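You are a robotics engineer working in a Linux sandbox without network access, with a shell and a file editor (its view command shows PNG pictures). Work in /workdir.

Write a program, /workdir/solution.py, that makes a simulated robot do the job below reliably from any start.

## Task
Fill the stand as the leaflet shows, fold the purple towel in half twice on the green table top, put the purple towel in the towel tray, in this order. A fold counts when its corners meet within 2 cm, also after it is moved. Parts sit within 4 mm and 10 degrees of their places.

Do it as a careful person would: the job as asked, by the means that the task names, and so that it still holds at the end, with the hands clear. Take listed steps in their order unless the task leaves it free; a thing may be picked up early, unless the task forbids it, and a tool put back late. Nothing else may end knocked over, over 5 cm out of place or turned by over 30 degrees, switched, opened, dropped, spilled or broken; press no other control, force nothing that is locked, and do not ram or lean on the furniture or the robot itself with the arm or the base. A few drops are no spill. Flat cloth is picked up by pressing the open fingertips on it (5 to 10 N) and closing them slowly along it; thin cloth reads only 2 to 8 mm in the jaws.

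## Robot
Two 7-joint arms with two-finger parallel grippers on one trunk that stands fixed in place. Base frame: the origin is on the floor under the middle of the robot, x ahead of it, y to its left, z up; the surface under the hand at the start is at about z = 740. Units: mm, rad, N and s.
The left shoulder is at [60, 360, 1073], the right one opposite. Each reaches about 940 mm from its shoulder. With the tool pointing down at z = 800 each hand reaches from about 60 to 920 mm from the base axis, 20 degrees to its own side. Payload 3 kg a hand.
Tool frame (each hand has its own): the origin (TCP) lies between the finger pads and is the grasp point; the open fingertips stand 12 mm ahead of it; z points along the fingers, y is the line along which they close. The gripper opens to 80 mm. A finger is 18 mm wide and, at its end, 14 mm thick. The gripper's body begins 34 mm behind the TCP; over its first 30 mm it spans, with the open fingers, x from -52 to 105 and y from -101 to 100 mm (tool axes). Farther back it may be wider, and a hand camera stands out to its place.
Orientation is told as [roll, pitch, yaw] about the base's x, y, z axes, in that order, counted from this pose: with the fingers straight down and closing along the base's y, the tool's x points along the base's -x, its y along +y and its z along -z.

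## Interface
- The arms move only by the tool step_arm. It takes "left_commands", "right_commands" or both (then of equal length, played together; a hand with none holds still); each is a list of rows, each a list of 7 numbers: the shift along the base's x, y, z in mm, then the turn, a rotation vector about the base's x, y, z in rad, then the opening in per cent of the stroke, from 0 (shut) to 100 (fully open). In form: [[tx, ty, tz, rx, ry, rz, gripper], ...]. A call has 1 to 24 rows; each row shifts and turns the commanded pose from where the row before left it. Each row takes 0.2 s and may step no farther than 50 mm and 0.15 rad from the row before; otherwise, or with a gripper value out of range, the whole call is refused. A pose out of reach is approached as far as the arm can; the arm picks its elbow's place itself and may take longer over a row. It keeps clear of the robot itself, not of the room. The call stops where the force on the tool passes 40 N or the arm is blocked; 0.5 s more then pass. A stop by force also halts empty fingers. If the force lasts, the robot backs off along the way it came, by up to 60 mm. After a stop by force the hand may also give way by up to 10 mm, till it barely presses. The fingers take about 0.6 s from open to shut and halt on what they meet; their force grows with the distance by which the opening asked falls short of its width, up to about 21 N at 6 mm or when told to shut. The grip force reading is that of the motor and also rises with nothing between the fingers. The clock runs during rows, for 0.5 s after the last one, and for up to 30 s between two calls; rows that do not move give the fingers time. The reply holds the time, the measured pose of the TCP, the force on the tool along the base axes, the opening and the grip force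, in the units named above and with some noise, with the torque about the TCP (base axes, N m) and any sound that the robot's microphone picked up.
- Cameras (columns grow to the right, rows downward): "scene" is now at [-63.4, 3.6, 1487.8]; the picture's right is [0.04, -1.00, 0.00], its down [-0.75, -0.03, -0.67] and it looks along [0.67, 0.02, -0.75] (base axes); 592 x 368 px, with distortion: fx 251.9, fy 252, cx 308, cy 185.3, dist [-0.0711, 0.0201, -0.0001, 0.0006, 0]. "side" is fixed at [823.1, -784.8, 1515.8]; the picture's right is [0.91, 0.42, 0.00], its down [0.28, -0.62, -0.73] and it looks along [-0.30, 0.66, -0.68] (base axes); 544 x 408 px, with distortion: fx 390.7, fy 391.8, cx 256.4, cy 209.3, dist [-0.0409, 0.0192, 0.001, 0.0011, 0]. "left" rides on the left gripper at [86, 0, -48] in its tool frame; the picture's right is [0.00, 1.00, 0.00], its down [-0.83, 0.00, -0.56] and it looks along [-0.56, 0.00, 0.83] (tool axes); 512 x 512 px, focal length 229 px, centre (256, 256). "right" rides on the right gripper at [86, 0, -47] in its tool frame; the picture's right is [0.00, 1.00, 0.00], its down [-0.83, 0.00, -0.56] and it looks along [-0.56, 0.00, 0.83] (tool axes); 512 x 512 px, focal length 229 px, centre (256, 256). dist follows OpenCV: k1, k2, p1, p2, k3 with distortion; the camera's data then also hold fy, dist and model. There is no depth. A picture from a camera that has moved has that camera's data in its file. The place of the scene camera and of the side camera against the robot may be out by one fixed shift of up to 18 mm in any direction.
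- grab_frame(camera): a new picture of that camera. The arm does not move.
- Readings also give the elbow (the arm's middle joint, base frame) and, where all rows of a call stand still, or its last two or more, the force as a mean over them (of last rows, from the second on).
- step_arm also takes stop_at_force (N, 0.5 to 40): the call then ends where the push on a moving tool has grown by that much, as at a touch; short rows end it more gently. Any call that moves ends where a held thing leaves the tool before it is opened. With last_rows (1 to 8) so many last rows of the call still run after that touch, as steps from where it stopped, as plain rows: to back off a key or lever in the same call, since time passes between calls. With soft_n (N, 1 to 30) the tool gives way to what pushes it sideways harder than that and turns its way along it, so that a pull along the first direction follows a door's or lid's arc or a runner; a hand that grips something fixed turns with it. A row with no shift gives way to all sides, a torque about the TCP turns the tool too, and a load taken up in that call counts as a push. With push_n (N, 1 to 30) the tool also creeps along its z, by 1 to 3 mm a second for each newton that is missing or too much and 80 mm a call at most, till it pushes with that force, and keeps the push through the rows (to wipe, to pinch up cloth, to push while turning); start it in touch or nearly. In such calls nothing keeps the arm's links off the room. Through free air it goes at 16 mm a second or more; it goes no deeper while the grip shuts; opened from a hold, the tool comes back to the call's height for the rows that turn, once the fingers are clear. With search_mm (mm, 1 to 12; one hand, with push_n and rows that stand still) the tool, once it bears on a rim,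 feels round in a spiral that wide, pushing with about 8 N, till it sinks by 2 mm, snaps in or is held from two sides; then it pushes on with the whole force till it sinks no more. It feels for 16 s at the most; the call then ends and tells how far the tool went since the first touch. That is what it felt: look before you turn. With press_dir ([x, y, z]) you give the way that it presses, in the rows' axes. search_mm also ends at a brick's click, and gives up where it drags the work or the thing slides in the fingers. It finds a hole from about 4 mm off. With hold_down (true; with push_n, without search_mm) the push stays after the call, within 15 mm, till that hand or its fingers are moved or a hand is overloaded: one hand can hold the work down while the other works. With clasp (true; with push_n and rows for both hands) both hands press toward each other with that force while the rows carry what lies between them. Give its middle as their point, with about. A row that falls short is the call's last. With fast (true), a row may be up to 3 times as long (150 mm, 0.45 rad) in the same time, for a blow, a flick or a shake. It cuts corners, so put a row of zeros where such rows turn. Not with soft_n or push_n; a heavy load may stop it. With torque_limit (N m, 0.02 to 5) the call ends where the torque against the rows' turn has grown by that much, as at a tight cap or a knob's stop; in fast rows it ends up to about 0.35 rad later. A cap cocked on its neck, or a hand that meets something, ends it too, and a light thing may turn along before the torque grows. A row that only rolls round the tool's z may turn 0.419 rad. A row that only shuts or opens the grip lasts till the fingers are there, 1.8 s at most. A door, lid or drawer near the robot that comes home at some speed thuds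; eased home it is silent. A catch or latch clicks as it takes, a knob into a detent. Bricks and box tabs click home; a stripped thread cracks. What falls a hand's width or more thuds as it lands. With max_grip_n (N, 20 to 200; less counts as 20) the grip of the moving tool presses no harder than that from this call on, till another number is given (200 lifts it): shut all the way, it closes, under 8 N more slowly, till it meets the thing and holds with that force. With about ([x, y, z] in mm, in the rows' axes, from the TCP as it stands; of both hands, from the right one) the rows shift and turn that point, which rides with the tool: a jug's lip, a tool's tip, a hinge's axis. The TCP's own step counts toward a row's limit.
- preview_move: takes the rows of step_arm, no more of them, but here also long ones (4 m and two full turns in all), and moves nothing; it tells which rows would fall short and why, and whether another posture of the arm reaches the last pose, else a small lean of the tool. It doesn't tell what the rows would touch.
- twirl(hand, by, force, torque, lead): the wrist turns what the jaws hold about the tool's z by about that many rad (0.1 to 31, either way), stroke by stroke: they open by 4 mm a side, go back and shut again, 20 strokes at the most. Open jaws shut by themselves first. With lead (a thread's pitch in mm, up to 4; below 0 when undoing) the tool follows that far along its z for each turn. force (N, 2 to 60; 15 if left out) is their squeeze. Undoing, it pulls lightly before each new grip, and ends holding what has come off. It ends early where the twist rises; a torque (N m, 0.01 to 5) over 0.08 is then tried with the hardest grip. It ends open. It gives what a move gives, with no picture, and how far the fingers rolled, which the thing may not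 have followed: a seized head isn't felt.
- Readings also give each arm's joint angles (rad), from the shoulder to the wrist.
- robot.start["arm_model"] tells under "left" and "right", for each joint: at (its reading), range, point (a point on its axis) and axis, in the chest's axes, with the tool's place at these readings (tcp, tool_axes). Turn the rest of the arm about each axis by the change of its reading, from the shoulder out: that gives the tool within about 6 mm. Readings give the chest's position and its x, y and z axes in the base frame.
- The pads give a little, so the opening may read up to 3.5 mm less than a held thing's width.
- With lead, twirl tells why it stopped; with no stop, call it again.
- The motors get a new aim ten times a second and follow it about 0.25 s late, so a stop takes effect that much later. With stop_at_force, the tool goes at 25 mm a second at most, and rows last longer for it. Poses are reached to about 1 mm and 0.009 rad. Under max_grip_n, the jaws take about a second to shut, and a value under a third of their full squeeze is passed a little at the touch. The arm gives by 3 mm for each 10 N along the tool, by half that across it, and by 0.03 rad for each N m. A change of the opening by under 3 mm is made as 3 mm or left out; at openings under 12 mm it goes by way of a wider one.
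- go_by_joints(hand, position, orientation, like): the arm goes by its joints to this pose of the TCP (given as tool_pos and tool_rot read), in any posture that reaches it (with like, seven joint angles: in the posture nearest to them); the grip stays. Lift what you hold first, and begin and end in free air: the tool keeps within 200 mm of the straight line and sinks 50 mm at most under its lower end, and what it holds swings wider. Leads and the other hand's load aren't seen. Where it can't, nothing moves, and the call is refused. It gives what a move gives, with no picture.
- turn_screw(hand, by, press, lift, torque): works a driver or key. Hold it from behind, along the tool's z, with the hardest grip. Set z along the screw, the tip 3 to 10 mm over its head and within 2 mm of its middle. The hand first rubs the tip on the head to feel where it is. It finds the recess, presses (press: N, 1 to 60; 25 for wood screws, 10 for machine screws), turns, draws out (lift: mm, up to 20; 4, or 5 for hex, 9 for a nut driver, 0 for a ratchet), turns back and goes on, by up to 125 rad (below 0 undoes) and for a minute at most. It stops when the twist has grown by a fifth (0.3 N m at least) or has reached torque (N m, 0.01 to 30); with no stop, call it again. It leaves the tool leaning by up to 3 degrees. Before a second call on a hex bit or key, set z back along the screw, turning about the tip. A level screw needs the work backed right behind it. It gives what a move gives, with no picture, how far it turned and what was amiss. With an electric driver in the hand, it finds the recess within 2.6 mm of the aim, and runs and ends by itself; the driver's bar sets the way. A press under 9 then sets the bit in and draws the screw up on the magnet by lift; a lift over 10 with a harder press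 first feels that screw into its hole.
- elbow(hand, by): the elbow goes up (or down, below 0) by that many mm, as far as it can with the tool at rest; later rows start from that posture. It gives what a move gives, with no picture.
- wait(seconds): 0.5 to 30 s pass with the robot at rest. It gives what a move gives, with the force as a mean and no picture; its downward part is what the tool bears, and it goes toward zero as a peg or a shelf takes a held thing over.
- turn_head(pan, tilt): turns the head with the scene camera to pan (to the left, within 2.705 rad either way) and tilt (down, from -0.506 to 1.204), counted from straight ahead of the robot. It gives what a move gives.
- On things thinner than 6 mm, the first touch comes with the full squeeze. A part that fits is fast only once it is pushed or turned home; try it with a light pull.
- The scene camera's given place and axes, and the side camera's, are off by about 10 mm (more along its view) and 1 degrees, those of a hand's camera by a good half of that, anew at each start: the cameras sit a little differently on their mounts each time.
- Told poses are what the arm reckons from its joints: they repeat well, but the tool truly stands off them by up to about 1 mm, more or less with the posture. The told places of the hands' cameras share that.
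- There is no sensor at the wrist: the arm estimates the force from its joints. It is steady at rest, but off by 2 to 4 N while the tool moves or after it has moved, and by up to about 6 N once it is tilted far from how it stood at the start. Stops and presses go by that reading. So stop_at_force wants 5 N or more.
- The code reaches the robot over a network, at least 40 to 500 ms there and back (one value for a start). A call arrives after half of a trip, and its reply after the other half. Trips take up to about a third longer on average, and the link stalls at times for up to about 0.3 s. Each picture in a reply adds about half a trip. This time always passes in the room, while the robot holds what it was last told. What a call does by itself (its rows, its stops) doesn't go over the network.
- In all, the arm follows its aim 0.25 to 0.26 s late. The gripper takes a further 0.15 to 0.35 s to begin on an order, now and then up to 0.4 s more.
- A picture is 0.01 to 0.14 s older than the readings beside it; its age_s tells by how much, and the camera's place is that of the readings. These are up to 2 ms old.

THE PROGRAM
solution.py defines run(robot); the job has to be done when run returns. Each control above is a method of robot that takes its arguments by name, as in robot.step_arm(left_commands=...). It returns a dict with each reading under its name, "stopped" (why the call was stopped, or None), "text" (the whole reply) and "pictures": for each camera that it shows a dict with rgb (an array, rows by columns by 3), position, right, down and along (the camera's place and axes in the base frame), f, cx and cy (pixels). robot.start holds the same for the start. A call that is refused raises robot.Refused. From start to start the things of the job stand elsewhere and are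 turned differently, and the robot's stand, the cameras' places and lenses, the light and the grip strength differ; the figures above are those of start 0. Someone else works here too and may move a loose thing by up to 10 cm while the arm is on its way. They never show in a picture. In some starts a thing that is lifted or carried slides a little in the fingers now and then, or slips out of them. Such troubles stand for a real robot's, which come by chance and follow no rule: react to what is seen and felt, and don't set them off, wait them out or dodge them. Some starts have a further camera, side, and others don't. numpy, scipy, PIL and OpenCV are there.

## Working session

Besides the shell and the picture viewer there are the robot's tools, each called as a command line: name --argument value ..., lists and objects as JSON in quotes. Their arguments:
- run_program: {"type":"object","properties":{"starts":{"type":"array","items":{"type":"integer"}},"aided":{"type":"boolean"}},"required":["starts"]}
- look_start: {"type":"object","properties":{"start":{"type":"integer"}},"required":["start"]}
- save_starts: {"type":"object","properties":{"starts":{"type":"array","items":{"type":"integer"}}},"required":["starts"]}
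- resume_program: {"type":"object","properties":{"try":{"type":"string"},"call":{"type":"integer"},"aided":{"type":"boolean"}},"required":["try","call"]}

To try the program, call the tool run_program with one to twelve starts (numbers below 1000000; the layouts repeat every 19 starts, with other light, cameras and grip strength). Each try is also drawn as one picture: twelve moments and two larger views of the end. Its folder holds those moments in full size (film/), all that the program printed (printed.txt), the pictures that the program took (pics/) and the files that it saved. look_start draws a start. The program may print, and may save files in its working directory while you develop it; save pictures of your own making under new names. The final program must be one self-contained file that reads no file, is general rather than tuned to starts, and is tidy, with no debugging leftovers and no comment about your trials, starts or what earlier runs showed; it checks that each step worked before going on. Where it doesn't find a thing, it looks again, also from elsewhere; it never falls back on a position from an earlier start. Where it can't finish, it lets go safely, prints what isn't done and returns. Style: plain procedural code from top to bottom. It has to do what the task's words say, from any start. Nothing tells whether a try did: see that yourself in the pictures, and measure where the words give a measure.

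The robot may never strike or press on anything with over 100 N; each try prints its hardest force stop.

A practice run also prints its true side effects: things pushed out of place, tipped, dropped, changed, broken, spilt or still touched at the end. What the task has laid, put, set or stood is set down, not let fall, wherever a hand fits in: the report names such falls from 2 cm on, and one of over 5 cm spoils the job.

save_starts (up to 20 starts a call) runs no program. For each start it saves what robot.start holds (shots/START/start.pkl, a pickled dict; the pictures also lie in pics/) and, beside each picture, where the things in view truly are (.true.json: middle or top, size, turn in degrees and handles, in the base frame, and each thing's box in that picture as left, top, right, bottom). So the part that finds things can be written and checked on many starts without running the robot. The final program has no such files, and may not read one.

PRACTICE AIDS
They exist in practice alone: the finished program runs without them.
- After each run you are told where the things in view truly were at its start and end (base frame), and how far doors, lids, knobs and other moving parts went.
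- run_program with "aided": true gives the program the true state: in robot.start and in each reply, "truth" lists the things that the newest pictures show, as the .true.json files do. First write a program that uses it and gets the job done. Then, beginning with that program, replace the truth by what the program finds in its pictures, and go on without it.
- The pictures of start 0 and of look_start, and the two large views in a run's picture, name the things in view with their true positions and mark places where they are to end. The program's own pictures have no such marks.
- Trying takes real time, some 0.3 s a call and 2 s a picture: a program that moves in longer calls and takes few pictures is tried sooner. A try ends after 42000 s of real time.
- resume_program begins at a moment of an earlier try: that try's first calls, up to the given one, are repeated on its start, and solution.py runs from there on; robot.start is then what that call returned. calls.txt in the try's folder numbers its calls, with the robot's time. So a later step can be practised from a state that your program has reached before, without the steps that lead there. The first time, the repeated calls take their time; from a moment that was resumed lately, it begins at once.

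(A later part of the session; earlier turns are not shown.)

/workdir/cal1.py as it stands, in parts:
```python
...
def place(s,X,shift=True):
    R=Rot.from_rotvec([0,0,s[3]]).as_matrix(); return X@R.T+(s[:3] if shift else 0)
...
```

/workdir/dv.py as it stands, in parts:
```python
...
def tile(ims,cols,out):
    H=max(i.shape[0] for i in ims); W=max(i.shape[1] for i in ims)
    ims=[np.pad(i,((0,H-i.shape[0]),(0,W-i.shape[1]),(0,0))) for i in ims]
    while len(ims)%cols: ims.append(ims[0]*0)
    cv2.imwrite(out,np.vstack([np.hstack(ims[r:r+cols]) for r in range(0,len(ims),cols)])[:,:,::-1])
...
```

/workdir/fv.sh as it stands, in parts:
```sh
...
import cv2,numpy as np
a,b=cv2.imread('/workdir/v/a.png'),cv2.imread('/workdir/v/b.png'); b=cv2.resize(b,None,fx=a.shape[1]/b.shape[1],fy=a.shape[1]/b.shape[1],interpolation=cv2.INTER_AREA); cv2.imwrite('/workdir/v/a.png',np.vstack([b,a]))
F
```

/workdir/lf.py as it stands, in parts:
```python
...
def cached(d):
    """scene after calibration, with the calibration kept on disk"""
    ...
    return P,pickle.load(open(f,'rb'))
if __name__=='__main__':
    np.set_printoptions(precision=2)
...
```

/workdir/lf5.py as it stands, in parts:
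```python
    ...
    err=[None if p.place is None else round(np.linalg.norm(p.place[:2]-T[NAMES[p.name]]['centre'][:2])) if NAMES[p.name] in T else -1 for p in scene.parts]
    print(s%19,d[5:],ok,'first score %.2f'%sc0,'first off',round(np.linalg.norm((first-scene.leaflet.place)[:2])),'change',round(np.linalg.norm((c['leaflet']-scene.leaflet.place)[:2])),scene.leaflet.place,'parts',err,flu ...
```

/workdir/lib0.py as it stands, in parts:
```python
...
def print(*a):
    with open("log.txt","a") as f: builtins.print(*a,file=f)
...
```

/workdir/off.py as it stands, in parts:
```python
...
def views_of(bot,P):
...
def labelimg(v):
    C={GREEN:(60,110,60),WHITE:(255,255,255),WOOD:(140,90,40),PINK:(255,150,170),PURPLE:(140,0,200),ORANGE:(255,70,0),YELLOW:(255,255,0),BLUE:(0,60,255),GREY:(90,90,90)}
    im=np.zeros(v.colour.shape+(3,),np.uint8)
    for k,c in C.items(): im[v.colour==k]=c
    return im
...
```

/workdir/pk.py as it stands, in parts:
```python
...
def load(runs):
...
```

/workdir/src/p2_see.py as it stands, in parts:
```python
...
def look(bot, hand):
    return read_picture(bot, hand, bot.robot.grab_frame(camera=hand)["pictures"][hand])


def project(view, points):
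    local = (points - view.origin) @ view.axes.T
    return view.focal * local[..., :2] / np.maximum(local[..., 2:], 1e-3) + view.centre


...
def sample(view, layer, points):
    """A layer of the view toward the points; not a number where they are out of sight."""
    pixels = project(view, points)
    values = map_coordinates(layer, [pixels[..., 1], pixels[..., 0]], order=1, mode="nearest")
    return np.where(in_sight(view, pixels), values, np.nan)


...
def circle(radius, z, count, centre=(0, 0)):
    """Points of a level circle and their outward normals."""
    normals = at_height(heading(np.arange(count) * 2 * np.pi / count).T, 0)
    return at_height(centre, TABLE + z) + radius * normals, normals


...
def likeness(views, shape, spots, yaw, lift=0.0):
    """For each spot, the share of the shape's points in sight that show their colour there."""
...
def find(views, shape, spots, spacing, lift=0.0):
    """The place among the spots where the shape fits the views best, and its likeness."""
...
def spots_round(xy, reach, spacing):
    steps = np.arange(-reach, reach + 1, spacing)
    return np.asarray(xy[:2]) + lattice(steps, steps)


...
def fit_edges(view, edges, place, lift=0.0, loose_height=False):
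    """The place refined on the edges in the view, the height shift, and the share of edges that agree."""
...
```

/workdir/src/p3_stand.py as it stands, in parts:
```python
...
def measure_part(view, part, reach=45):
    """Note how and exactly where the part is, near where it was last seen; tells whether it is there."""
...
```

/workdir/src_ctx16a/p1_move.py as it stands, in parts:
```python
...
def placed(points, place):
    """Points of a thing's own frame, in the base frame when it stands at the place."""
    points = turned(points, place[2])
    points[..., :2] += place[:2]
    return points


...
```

run_program --starts '[234,235,236,237,238,239,240,241,242,252]'

```text
start 234: the program ran to its end; ended at 259 s after 184 calls; force stops 0; side effects: none; picture: runs/054_start234/film.png
truly, at the start (base frame, mm): guest stand middle [654.0, 565.0, 751.0], turned 111.0 degrees; guest beaker middle [582.0, 288.0, 778.0], turned -163.0 degrees; small shampoo bottle middle [635.0, 189.0, 778.0], turned 136.0 degrees; small bath foam bottle middle [763.0, 279.0, 778.0], turned 1.0 degrees; small lotion bottle middle [501.0, 472.0, 778.0], turned -7.0 degrees; guest soap middle [429.0, 442.0, 751.0], turned -175.0 degrees; purple towel middle [590.0, 2.0, 761.0], its own corners [[482.0, -41.0, 743.0], [569.0, -79.0, 749.0], [741.0, -75.0, 743.0], [504.0, -30.0, 801.0]], 26% lying open; green table top top [715.0, 50.0, 740.0], turned -90.0 degrees; towel tray top [606.0, -257.0, 744.0], turned -115.0 degrees; towel tray middle [606.0, -257.0, 752.0], turned -115.0 degrees
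truly, at the end (base frame, mm): guest stand middle [655.0, 565.0, 751.0], turned 111.0 degrees; guest beaker middle [596.0, 543.0, 784.0], turned -140.0 degrees; small shampoo bottle middle [677.0, 527.0, 784.0], turned -125.0 degrees; small bath foam bottle middle [599.0, 444.0, 753.0], turned 148.0 degrees; small lotion bottle middle [501.0, 472.0, 778.0], turned -7.0 degrees; guest soap middle [429.0, 442.0, 751.0], turned -175.0 degrees; purple towel middle [590.0, 2.0, 761.0], its own corners [[482.0, -41.0, 743.0], [569.0, -79.0, 749.0], [741.0, -75.0, 743.0], [504.0, -30.0, 801.0]], 26% lying open; green table top top [715.0, 50.0, 740.0], turned -90.0 degrees; towel tray top [606.0, -257.0, 744.0], turned -115.0 degrees
Stopped: the bath foam was not found within reach. Not done: filling the stand; folding the towel and putting it in the tray; a last look at the stand.

start 235: the program ran to its end; ended at 507 s after 260 calls; force stops 0; side effects: none; picture: runs/054_start235/film.png
truly, at the start (base frame, mm): guest stand middle [486.0, 325.0, 751.0], turned -177.0 degrees; guest beaker middle [642.0, 44.0, 778.0], turned 149.0 degrees; small shampoo bottle middle [474.0, 31.0, 778.0], turned -89.0 degrees; small bath foam bottle middle [537.0, 160.0, 778.0], turned -161.0 degrees; small lotion bottle middle [557.0, 103.0, 778.0], turned 53.0 degrees; guest soap middle [336.0, 172.0, 751.0], turned -2.0 degrees; purple towel middle [474.0, -114.0, 760.0], its own corners [[361.0, -149.0, 743.0], [448.0, -188.0, 748.0], [615.0, -205.0, 743.0], [388.0, -136.0, 803.0]], 27% lying open; green table top top [615.0, -100.0, 740.0], turned -90.0 degrees; towel tray top [498.0, -409.0, 744.0], turned -69.0 degrees; towel tray middle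 [498.0, -409.0, 752.0], turned -69.0 degrees; guest stand leaflet middle [826.0, 183.0, 873.0], turned -90.0 degrees
truly, at the end (base frame, mm): guest stand middle [486.0, 325.0, 751.0], turned -177.0 degrees; guest beaker middle [489.0, 262.0, 784.0], turned 159.0 degrees; small shampoo bottle middle [528.0, 334.0, 784.0], turned -85.0 degrees; small bath foam bottle middle [484.0, 332.0, 784.0], turned -100.0 degrees; small lotion bottle middle [442.0, 329.0, 784.0], turned 117.0 degrees; guest soap middle [483.0, 390.0, 757.0], turned 4.0 degrees; purple towel middle [485.0, -397.0, 756.0], its own corners [[371.0, -404.0, 747.0], [354.0, -405.0, 753.0], [355.0, -409.0, 758.0], [364.0, -403.0, 765.0]], 27% lying open; green table top top [615.0, -100.0, 740.0], turned -90.0 degrees; towel tray top [498.0, -409.0, 744.0], turned -69.0 degrees; towel tray middle [498.0, -409.0, 752.0], turned -69.0 degrees

start 236: the program ran to its end; ended at 1101 s after 452 calls; force stops 0; side effects: none; picture: runs/054_start236/film.png
truly, at the start (base frame, mm): guest stand middle [643.0, 337.0, 751.0], turned 160.0 degrees; guest beaker middle [607.0, 0.0, 778.0], turned 20.0 degrees; small shampoo bottle middle [703.0, -7.0, 778.0], turned 166.0 degrees; small bath foam bottle middle [520.0, 157.0, 778.0], turned 169.0 degrees; small lotion bottle middle [391.0, 87.0, 778.0], turned -9.0 degrees; guest soap middle [418.0, 226.0, 751.0], turned -68.0 degrees; purple towel middle [528.0, -115.0, 760.0], its own corners [[413.0, -144.0, 743.0], [502.0, -189.0, 747.0], [666.0, -224.0, 743.0], [442.0, -147.0, 795.0]], 27% lying open; green table top top [665.0, -100.0, 740.0], turned -90.0 degrees; towel tray top [556.0, -452.0, 744.0], turned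 -82.0 degrees; towel tray middle [556.0, -452.0, 752.0], turned -82.0 degrees; guest stand leaflet middle [900.0, 245.0, 873.0], turned -96.0 degrees
truly, at the end (base frame, mm): guest stand middle [643.0, 337.0, 751.0], turned 160.0 degrees; guest beaker middle [622.0, 277.0, 784.0], turned 30.0 degrees; small shampoo bottle middle [685.0, 330.0, 784.0], turned 128.0 degrees; small bath foam bottle middle [645.0, 343.0, 784.0], turned -164.0 degrees; small lotion bottle middle [604.0, 358.0, 784.0], turned 48.0 degrees; guest soap middle [664.0, 399.0, 757.0], turned 160.0 degrees; purple towel middle [571.0, -462.0, 755.0], its own corners [[695.0, -498.0, 756.0], [690.0, -493.0, 763.0], [681.0, -501.0, 747.0], [698.0, -496.0, 747.0]], 27% lying open; green table top top [665.0, -100.0, 740.0], turned -90.0 degrees; towel tray top [556.0, -452.0, 744.0], turned -82.0 degrees; towel tray middle [556.0, -452.0, 752.0], turned -82.0 degrees

start 237: the program ran to its end; ended at 790 s after 361 calls; force stops 0; side effects: none; picture: runs/054_start237/film.png
truly, at the start (base frame, mm): guest stand middle [543.0, 373.0, 751.0], turned 14.0 degrees; guest beaker middle [459.0, 104.0, 778.0], turned -139.0 degrees; small shampoo bottle middle [352.0, 170.0, 778.0], turned -153.0 degrees; small bath foam bottle middle [409.0, 234.0, 778.0], turned 176.0 degrees; small lotion bottle middle [403.0, 336.0, 778.0], turned -15.0 degrees; guest soap middle [557.0, 102.0, 751.0], turned 100.0 degrees; purple towel middle [574.0, -115.0, 762.0], its own corners [[454.0, -118.0, 743.0], [528.0, -180.0, 748.0], [708.0, -229.0, 744.0], [483.0, -126.0, 799.0]], 25% lying open; green table top top [665.0, -50.0, 740.0], turned -90.0 degrees; towel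 tray top [636.0, -410.0, 744.0], turned -95.0 degrees; towel tray middle [636.0, -410.0, 752.0], turned -95.0 degrees; guest stand leaflet middle [849.0, 197.0, 873.0], turned -90.0 degrees
truly, at the end (base frame, mm): guest stand middle [543.0, 373.0, 751.0], turned 14.0 degrees; guest beaker middle [525.0, 434.0, 784.0], turned -93.0 degrees; small shampoo bottle middle [503.0, 355.0, 784.0], turned -166.0 degrees; small bath foam bottle middle [543.0, 366.0, 784.0], turned 116.0 degrees; small lotion bottle middle [586.0, 378.0, 784.0], turned 29.0 degrees; guest soap middle [559.0, 309.0, 757.0], turned 14.0 degrees; purple towel middle [636.0, -391.0, 756.0], its own corners [[766.0, -361.0, 752.0], [753.0, -352.0, 747.0], [752.0, -360.0, 764.0], [761.0, -369.0, 758.0]], 27% lying open; green table top top [665.0, -50.0, 740.0], turned -90.0 degrees; towel tray top [636.0, -410.0, 744.0], turned -95.0 degrees

start 238: the program ran to its end; ended at 572 s after 349 calls; force stops 0; side effects: none; picture: runs/054_start238/film.png
truly, at the start (base frame, mm): guest stand middle [473.0, 354.0, 751.0], turned 34.0 degrees; guest beaker middle [399.0, 549.0, 778.0], turned 111.0 degrees; small shampoo bottle middle [297.0, 307.0, 778.0], turned -72.0 degrees; small bath foam bottle middle [326.0, 134.0, 778.0], turned 83.0 degrees; small lotion bottle middle [328.0, 414.0, 778.0], turned 42.0 degrees; guest soap middle [571.0, 122.0, 751.0], turned -43.0 degrees; purple towel middle [402.0, -19.0, 762.0], its own corners [[298.0, -80.0, 743.0], [398.0, -110.0, 767.0], [566.0, -50.0, 743.0], [342.0, -89.0, 781.0]], 26% lying open; green table top top [565.0, 0.0, 740.0], turned -90.0 degrees; towel tray top [478.0, -371.0, 744.0], turned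 -99.0 degrees; guest stand leaflet middle [718.0, 426.0, 873.0], turned -87.0 degrees; towel tray middle [478.0, -371.0, 752.0], turned -99.0 degrees
truly, at the end (base frame, mm): guest stand middle [466.0, 364.0, 751.0], turned 33.0 degrees; guest beaker middle [432.0, 416.0, 784.0], turned -144.0 degrees; small shampoo bottle middle [434.0, 334.0, 784.0], turned -106.0 degrees; small bath foam bottle middle [469.0, 358.0, 784.0], turned 66.0 degrees; small lotion bottle middle [506.0, 380.0, 784.0], turned 57.0 degrees; guest soap middle [502.0, 312.0, 757.0], turned 33.0 degrees; purple towel middle [402.0, -19.0, 762.0], its own corners [[298.0, -80.0, 743.0], [398.0, -110.0, 767.0], [566.0, -50.0, 743.0], [342.0, -89.0, 781.0]], 26% lying open; green table top top [565.0, 0.0, 740.0], turned -90.0 degrees; towel tray top [478.0, -371.0, 744.0], turned -99.0 degrees; towel tray middle [478.0, -371.0, 752.0], turned -99.0 degrees
Stopped: the soap is not in the stand. Not done: filling the stand; folding the towel and putting it in the tray; a last look at the stand.

start 239: the program ran to its end; ended at 388 s after 301 calls; force stops 0; side effects: none; picture: runs/054_start239/film.png
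truly, at the start (base frame, mm): guest stand middle [526.0, 491.0, 751.0], turned 123.0 degrees; guest beaker middle [577.0, 168.0, 778.0], turned 138.0 degrees; small shampoo bottle middle [579.0, 44.0, 778.0], turned 18.0 degrees; small bath foam bottle middle [447.0, 130.0, 778.0], turned 0.0 degrees; small lotion bottle middle [349.0, 294.0, 778.0], turned 117.0 degrees; guest soap middle [293.0, 432.0, 751.0], turned 61.0 degrees; purple towel middle [505.0, -19.0, 762.0], its own corners [[388.0, -28.0, 743.0], [464.0, -88.0, 747.0], [631.0, -124.0, 743.0], [415.0, -30.0, 801.0]], 27% lying open; green table top top [565.0, 0.0, 740.0], turned -90.0 degrees; towel tray top [466.0, -246.0, 744.0], turned -87.0 degrees; guest stand leaflet middle [757.0, 350.0, 873.0], turned -90.0 degrees; towel tray middle [466.0, -246.0, 752.0], turned -87.0 degrees
truly, at the end (base frame, mm): guest stand middle [526.0, 491.0, 751.0], turned 123.0 degrees; guest beaker middle [471.0, 457.0, 784.0], turned -177.0 degrees; small shampoo bottle middle [555.0, 457.0, 784.0], turned 111.0 degrees; small bath foam bottle middle [575.0, 427.0, 754.0], turned 124.0 degrees; small lotion bottle middle [349.0, 294.0, 778.0], turned 117.0 degrees; guest soap middle [293.0, 432.0, 751.0], turned 61.0 degrees; purple towel middle [505.0, -19.0, 762.0], its own corners [[388.0, -28.0, 743.0], [464.0, -88.0, 747.0], [631.0, -124.0, 743.0], [415.0, -30.0, 801.0]], 27% lying open; green table top top [565.0, 0.0, 740.0], turned -90.0 degrees; towel tray top [466.0, -246.0, 744.0], turned -87.0 degrees
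Stopped: the bath foam was not found within reach. Not done: filling the stand; folding the towel and putting it in the tray; a last look at the stand.

start 240: the program ran to its end; ended at 613 s after 278 calls; force stops 0; side effects: none; picture: runs/054_start240/film.png
truly, at the start (base frame, mm): guest stand middle [561.0, 299.0, 751.0], turned -79.0 degrees; guest beaker middle [383.0, 213.0, 778.0], turned 125.0 degrees; small shampoo bottle middle [571.0, 80.0, 778.0], turned -26.0 degrees; small bath foam bottle middle [625.0, 8.0, 778.0], turned 130.0 degrees; small lotion bottle middle [741.0, 168.0, 778.0], turned 42.0 degrees; guest soap middle [444.0, 67.0, 751.0], turned -154.0 degrees; purple towel middle [576.0, -147.0, 760.0], its own corners [[460.0, -173.0, 743.0], [541.0, -231.0, 763.0], [712.0, -233.0, 743.0], [488.0, -190.0, 784.0]], 26% lying open; green table top top [715.0, -150.0, 740.0], turned -90.0 degrees; towel tray top [561.0, -456.0, 744.0], turned -88.0 degrees; towel tray middle [561.0, -456.0, 752.0], turned -88.0 degrees
truly, at the end (base frame, mm): guest stand middle [561.0, 299.0, 751.0], turned -79.0 degrees; guest beaker middle [625.0, 311.0, 784.0], turned 151.0 degrees; small shampoo bottle middle [547.0, 340.0, 784.0], turned -2.0 degrees; small bath foam bottle middle [555.0, 298.0, 784.0], turned 171.0 degrees; small lotion bottle middle [563.0, 256.0, 784.0], turned 5.0 degrees; guest soap middle [497.0, 287.0, 757.0], turned -79.0 degrees; purple towel middle [563.0, -470.0, 755.0], its own corners [[675.0, -509.0, 747.0], [685.0, -515.0, 753.0], [688.0, -513.0, 759.0], [670.0, -516.0, 766.0]], 27% lying open; green table top top [715.0, -150.0, 740.0], turned -90.0 degrees; towel tray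 top [561.0, -456.0, 744.0], turned -88.0 degrees; towel tray middle [561.0, -456.0, 752.0], turned -88.0 degrees

start 241: the program ran to its end; ended at 273 s after 217 calls; force stops 0; side effects: none; picture: runs/054_start241/film.png
truly, at the start (base frame, mm): guest stand middle [540.0, 385.0, 751.0], turned 173.0 degrees; guest beaker middle [565.0, 142.0, 778.0], turned 73.0 degrees; small shampoo bottle middle [410.0, 269.0, 778.0], turned 180.0 degrees; small bath foam bottle middle [301.0, 193.0, 778.0], turned 175.0 degrees; small lotion bottle middle [349.0, 278.0, 778.0], turned 148.0 degrees; guest soap middle [356.0, 124.0, 751.0], turned -114.0 degrees; purple towel middle [470.0, -171.0, 761.0], its own corners [[352.0, -160.0, 743.0], [419.0, -235.0, 749.0], [578.0, -300.0, 743.0], [381.0, -175.0, 803.0]], 26% lying open; green table top top [615.0, -150.0, 740.0], turned -90.0 degrees; towel tray top [449.0, -499.0, 744.0], turned -107.0 degrees; towel tray middle [449.0, -499.0, 752.0], turned -107.0 degrees; guest stand leaflet middle [862.0, 159.0, 873.0], turned -91.0 degrees
truly, at the end (base frame, mm): guest stand middle [538.0, 385.0, 751.0], turned 174.0 degrees; guest beaker middle [531.0, 321.0, 784.0], turned 98.0 degrees; small shampoo bottle middle [580.0, 386.0, 784.0], turned 112.0 degrees; small bath foam bottle middle [537.0, 391.0, 784.0], turned -84.0 degrees; small lotion bottle middle [495.0, 395.0, 784.0], turned -114.0 degrees; guest soap middle [356.0, 124.0, 751.0], turned -114.0 degrees; purple towel middle [470.0, -171.0, 761.0], its own corners [[352.0, -160.0, 743.0], [419.0, -235.0, 749.0], [578.0, -300.0, 743.0], [381.0, -175.0, 803.0]], 26% lying open; green table top top [615.0, -150.0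, 740.0], turned -90.0 degrees; towel tray top [449.0, -499.0, 744.0], turned -107.0 degrees; towel tray middle [449.0, -499.0, 752.0], turned -107.0 degrees
Stopped: the soap is not in the stand. Not done: filling the stand; folding the towel and putting it in the tray; a last look at the stand.

start 242: the program ran to its end; ended at 236 s after 168 calls; force stops 0; side effects: none; picture: runs/054_start242/film.png
truly, at the start (base frame, mm): guest stand middle [663.0, 394.0, 751.0], turned 8.0 degrees; guest beaker middle [618.0, 178.0, 778.0], turned 121.0 degrees; small shampoo bottle middle [525.0, 288.0, 778.0], turned -18.0 degrees; small bath foam bottle middle [500.0, 374.0, 778.0], turned -17.0 degrees; small lotion bottle middle [465.0, 505.0, 778.0], turned -40.0 degrees; guest soap middle [467.0, 192.0, 751.0], turned -87.0 degrees; purple towel middle [556.0, -87.0, 761.0], its own corners [[461.0, -153.0, 743.0], [559.0, -178.0, 764.0], [688.0, -157.0, 744.0], [501.0, -161.0, 786.0]], 26% lying open; green table top top [665.0, 0.0, 740.0], turned -90.0 degrees; towel tray top [512.0, -415.0, 744.0], turned -87.0 degrees; guest stand leaflet middle [916.0, 295.0, 873.0], turned -90.0 degrees
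truly, at the end (base frame, mm): guest stand middle [663.0, 394.0, 751.0], turned 8.0 degrees; guest beaker middle [379.0, 606.0, 24.0], turned -91.0 degrees; small shampoo bottle middle [525.0, 288.0, 778.0], turned -18.0 degrees; small bath foam bottle middle [500.0, 374.0, 778.0], turned -17.0 degrees; small lotion bottle middle [465.0, 505.0, 778.0], turned -40.0 degrees; guest soap middle [467.0, 192.0, 751.0], turned -87.0 degrees; purple towel middle [556.0, -87.0, 761.0], its own corners [[461.0, -153.0, 743.0], [559.0, -178.0, 764.0], [688.0, -157.0, 744.0], [501.0, -161.0, 786.0]], 26% lying open; green table top top [665.0, 0.0, 740.0], turned -90.0 degrees; towel tray top [512.0, -415.0, 744.0], turned -87.0 degrees; towel tray middle [512.0, -415.0, 752.0], turned -87.0 degrees
Stopped: the beaker was not found within reach. Not done: filling the stand; folding the towel and putting it in the tray; a last look at the stand.

start 252: the program ran to its end; ended at 1075 s after 508 calls; force stops 0; side effects: none; picture: runs/054_start252/film.png
truly, at the start (base frame, mm): guest stand middle [643.0, 361.0, 751.0], turned -130.0 degrees; guest beaker middle [573.0, 32.0, 778.0], turned -73.0 degrees; small shampoo bottle middle [551.0, 128.0, 778.0], turned -109.0 degrees; small bath foam bottle middle [614.0, 216.0, 778.0], turned 81.0 degrees; small lotion bottle middle [667.0, 65.0, 778.0], turned -18.0 degrees; guest soap middle [759.0, 23.0, 751.0], turned -76.0 degrees; purple towel middle [608.0, -73.0, 761.0], its own corners [[505.0, -95.0, 743.0], [595.0, -151.0, 747.0], [764.0, -139.0, 743.0], [532.0, -111.0, 805.0]], 25% lying open; green table top top [765.0, -100.0, 740.0], turned -90.0 degrees; towel tray top [668.0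, -394.0, 744.0], turned -63.0 degrees; towel tray middle [668.0, -394.0, 752.0], turned -63.0 degrees; guest stand leaflet middle [944.0, 233.0, 873.0], turned -95.0 degrees
truly, at the end (base frame, mm): guest stand middle [643.0, 361.0, 751.0], turned -130.0 degrees; guest beaker middle [692.0, 321.0, 784.0], turned -15.0 degrees; small shampoo bottle middle [666.0, 398.0, 784.0], turned -68.0 degrees; small bath foam bottle middle [639.0, 366.0, 784.0], turned 159.0 degrees; small lotion bottle middle [610.0, 332.0, 784.0], turned 89.0 degrees; guest soap middle [595.0, 405.0, 757.0], turned -129.0 degrees; purple towel middle [675.0, -402.0, 755.0], its own corners [[795.0, -398.0, 747.0], [807.0, -395.0, 752.0], [804.0, -394.0, 759.0], [794.0, -397.0, 766.0]], 27% lying open; green table top top [765.0, -100.0, 740.0], turned -90.0 degrees; towel tray top [668.0, -394.0, 744.0], turned -63.0 degrees
```

```bash
cd /workdir
cat > sh.py <<'E'
# sh.py run_start first last [cols] [size]: the left camera's pictures
import glob,cv2,sys,numpy as np
from dv import tile
ims=[]
size=int(sys.argv[3]) if len(sys.argv)>3 else 230
for a in sys.argv[1].split():
    d,lo,hi=a.split(':')
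    for f in sorted(glob.glob(f'/workdir/runs/{d}/pics/*_left.png')):
        n=int(f.split('/')[-1][:3])
        if int(lo)<=n<=int(hi):
            im=cv2.resize(np.clip(cv2.imread(f)[:430,40:470,::-1]*1.3,0,255).astype(np.uint8),(size,size),interpolation=cv2.INTER_AREA).copy()
            cv2.putText(im,f'{d[-3:]}:{n}',(4,14),0,.5,(255,255,255)); ims.append(im)
tile(ims,int(sys.argv[2]),'/workdir/v/a.png')
E
for s in 234 238 239 241 242; do echo $s $(ls runs/054_start$s/pics/*_left.png | sed 's/.*pics.//; s/_left.png//' | tr '\n' ' '); done; python3 sh.py "054_start242:30:110 054_start241:125:175" 8
```

```text
234 000 002 005 011 014 018 022 025 029 034 038 044 053 056 059 067 073 076 081 083 088 098 100 103 117 120 128 135 137 141 146 152 155 160 162 164 167 172 174 176 179 184 186 188 191 195 199 201 204 207 211 213
238 000 002 006 011 014 018 022 025 029 034 038 048 050 053 055 059 073 076 083 092 095 098 107 115 117 121 128 136 138 142 150 157 159 164 169 181 183 185 188 191 195 197 201 207 210 219 222 229 231 234 241 244 251 254 260 264 272 275 282 285 291 295 301 304 311 314 320 322 325 332 335 344 347 355 358 365 367 370 376 379 386 389
239 000 002 006 011 014 018 022 025 029 034 038 044 053 056 059 066 075 078 081 090 095 099 103 106 108 111 116 118 120 124 128 131 133 135 137 141 144 149 151 153 155 158 161 165 167 170 173 177 179 182 184 186 189 192 197 199 201 203 205 209 213 215 217 221 225 227 229 231 234 237 240 244 246 249 251 253 256 260 263 265 268 272 274 277 280 284 286 288 291 296 298 300 302 304 307 310 315 317 319 321 323 326 331 333 335 337
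241 000 002 005 010 013 017 020 024 027 032 036 045 048 051 056 060 066 073 076 079 086 093 095 099 105 114 116 118 121 129 138 140 143 145 149 151 154 156 159 162 165 167 170 172 176 178 181 183 186 189 192 194 197 199 203 205 208 210 213 215 219 221 224 226 229 231 235 237 240 242 245
242 000 002 005 010 013 017 020 024 027 032 036 043 049 052 058 061 065 068 079 081 085 090 094 098 101 115 118 125 127 131 135 139 150 152 155 160 162 164 166 170 173 177 179 182 184 187 191 194 196
```

View /workdir/v/a.png

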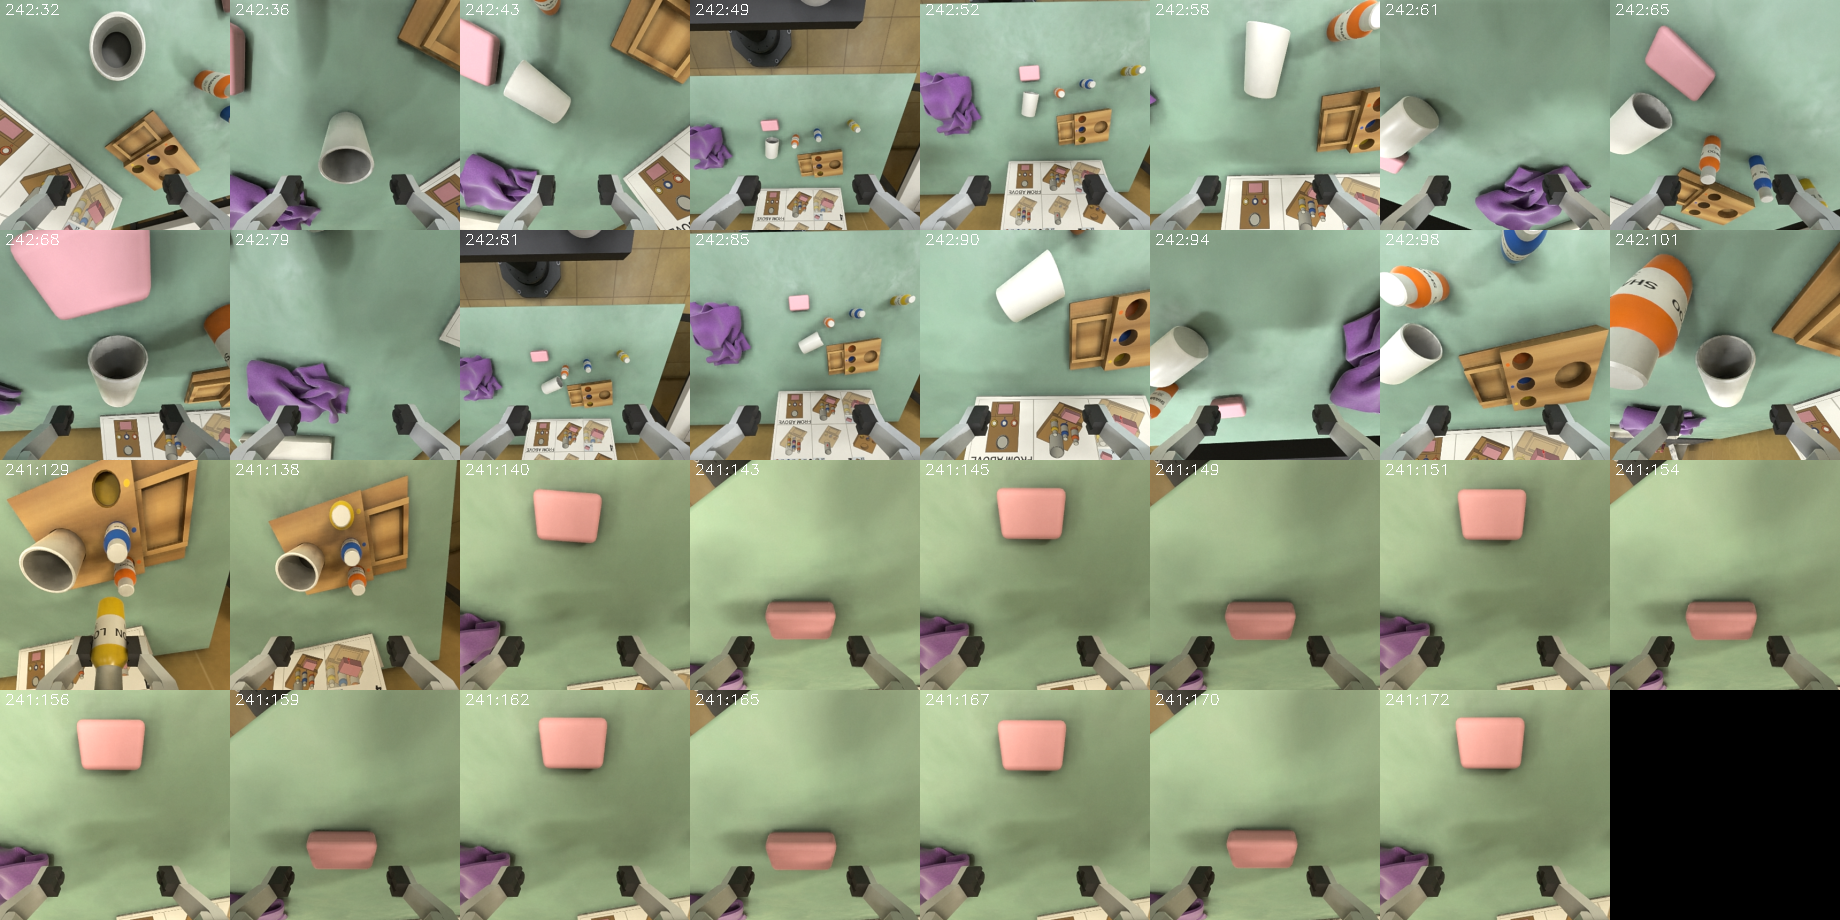

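```bash
cd /workdir && cat > d1.py <<'E'
from lf import *
np.set_printoptions(precision=2)
def ctx(s,run='054'):
    d=f'runs/{run}_start{s}'; P,c=cached(d); bot,scene=new(); bot.mount_error=c['mount']
    scene.table=c['table']; scene.stand.place=c['stand']; scene.tray.place=c['tray']; scene.leaflet.place=c['leaflet']
    views_of(bot,P[:4])
    def view(n,h='left',gap=80):
        f=f'{d}/pics/{n:03d}_{h}'; p=json.load(open(f+'.json')); p['rgb']=np.array(Image.open(f+'.png').convert('RGB'))
        return views_of(bot,[dict(hand=h,pic=p,gap=gap)])[0]
    return bot,scene,view
def report(v,part,place,lift=0.0,reach=45):
    for i,st in enumerate(part.stances):
        pl,sc=find([v],st.look,spots_round(place,reach,3),3,lift)
        ag=fit_edges(v,st.edges,pl,lift) if st.edges else None
        print('    stance',i,pl,'score %.2f'%sc,'edges',None if ag is None else (ag[0],round(ag[2],2)))
def pair(v,pts=None):
    im=labelimg(v).copy()
    if pts is not None:
        for p in project(v,pts): cv2.circle(im,tuple(int(x) for x in np.clip(p,-999,999)),1,(255,0,0),-1)
    return cv2.resize(np.vstack([np.clip(v.rgb*1.3,0,255).astype(np.uint8)[:400,56:456],im[:400,56:456]]),(250,500),interpolation=cv2.INTER_AREA)
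if __name__=='__main__':
    ims=[]
    bot,scene,view=ctx(241); part=scene.parts[4]; part.place=np.array([356.,124,0]); v=view(140); print('241',measure_part(v,part),part.place,part.stance is part.stances[1]); report(v,part,part.place); ims.append(pair(v))
    v=view(143); sc=likeness([v],part.stance.look,spots_round(part.place,21,3),part.place[2],0.); print('  pre-pick',sc[len(sc)//2],sc.max()); ims.append(pair(v,placed(part.stance.look.points,part.place)))
    print('  soap tone',np.median(sample(v,v.tone[...,0],placed(part.stance.look.points[:9],part.place))),np.median(sample(v,v.tone[...,1],placed(part.stance.look.points[:9],part.place))))
    for s,ns,pl in ((234,(188,195,201,204),(599,444)),(239,(307,315,317,319),(575,427))):
        bot,scene,view=ctx(s); part=scene.parts[2]
        for n in ns:
            v=view(n); print(s,n,v.origin); 
            if v.origin[2]<1050: report(v,part,np.array(pl,float)); ims.append(pair(v))
    tile(ims[:8],8,'v/b.png')
E
timeout 120 python3 d1.py; python3 sh.py "054_start234:73:164 054_start238:197:260 054_start242:115:139" 10 190
```

```text
241 True [355.03 123.38   1.16] False
    stance 0 [354.5  123.3    1.13] score 1.00 edges (array([355.03, 123.38,   1.16]), np.float64(0.5))
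    stance 1 [337.87 119.98  -0.71] score 0.86 edges (array([334.71, 115.41,  -0.42]), np.float64(0.35))
  pre-pick 0.6363636363636364 0.9142857142857143
  soap tone nan nan
234 188 [ 258.29  479.33 1188.28]
234 195 [ 559.51  197.89 1189.28]
234 201 [651.76 563.3  959.88]
    stance 0 [618.42 471.68   0.  ] score 0.41 edges (array([618.42, 471.68,   0.  ]), 0.0)
    stance 1 [606.88 445.88   1.18] score 0.94 edges None
234 204 [ 337.2   218.52 1188.06]
239 307 [ 403.71  300.4  1196.78]
239 315 [527.41 491.64 980.04]
    stance 0 [565.16 441.72   0.  ] score 0.57 edges (array([563.79, 443.7 ,  -0.63]), np.float64(0.25))
    stance 1 [574.16 428.17   0.64] score 0.98 edges None
239 317 [570.66 436.93 979.65]
    stance 0 [570.53 427.24   0.  ] score 0.68 edges (array([570.47, 427.13,   0.04]), np.float64(0.25))
    stance 1 [575.18 428.54   0.59] score 1.00 edges None
239 319 [526.74 492.75 966.05]
    stance 0 [565.62 444.62   0.  ] score 0.57 edges (array([562.91, 444.99,  -1.06]), np.float64(0.25))
    stance 1 [574.3  428.69   0.62] score 0.98 edges None
```

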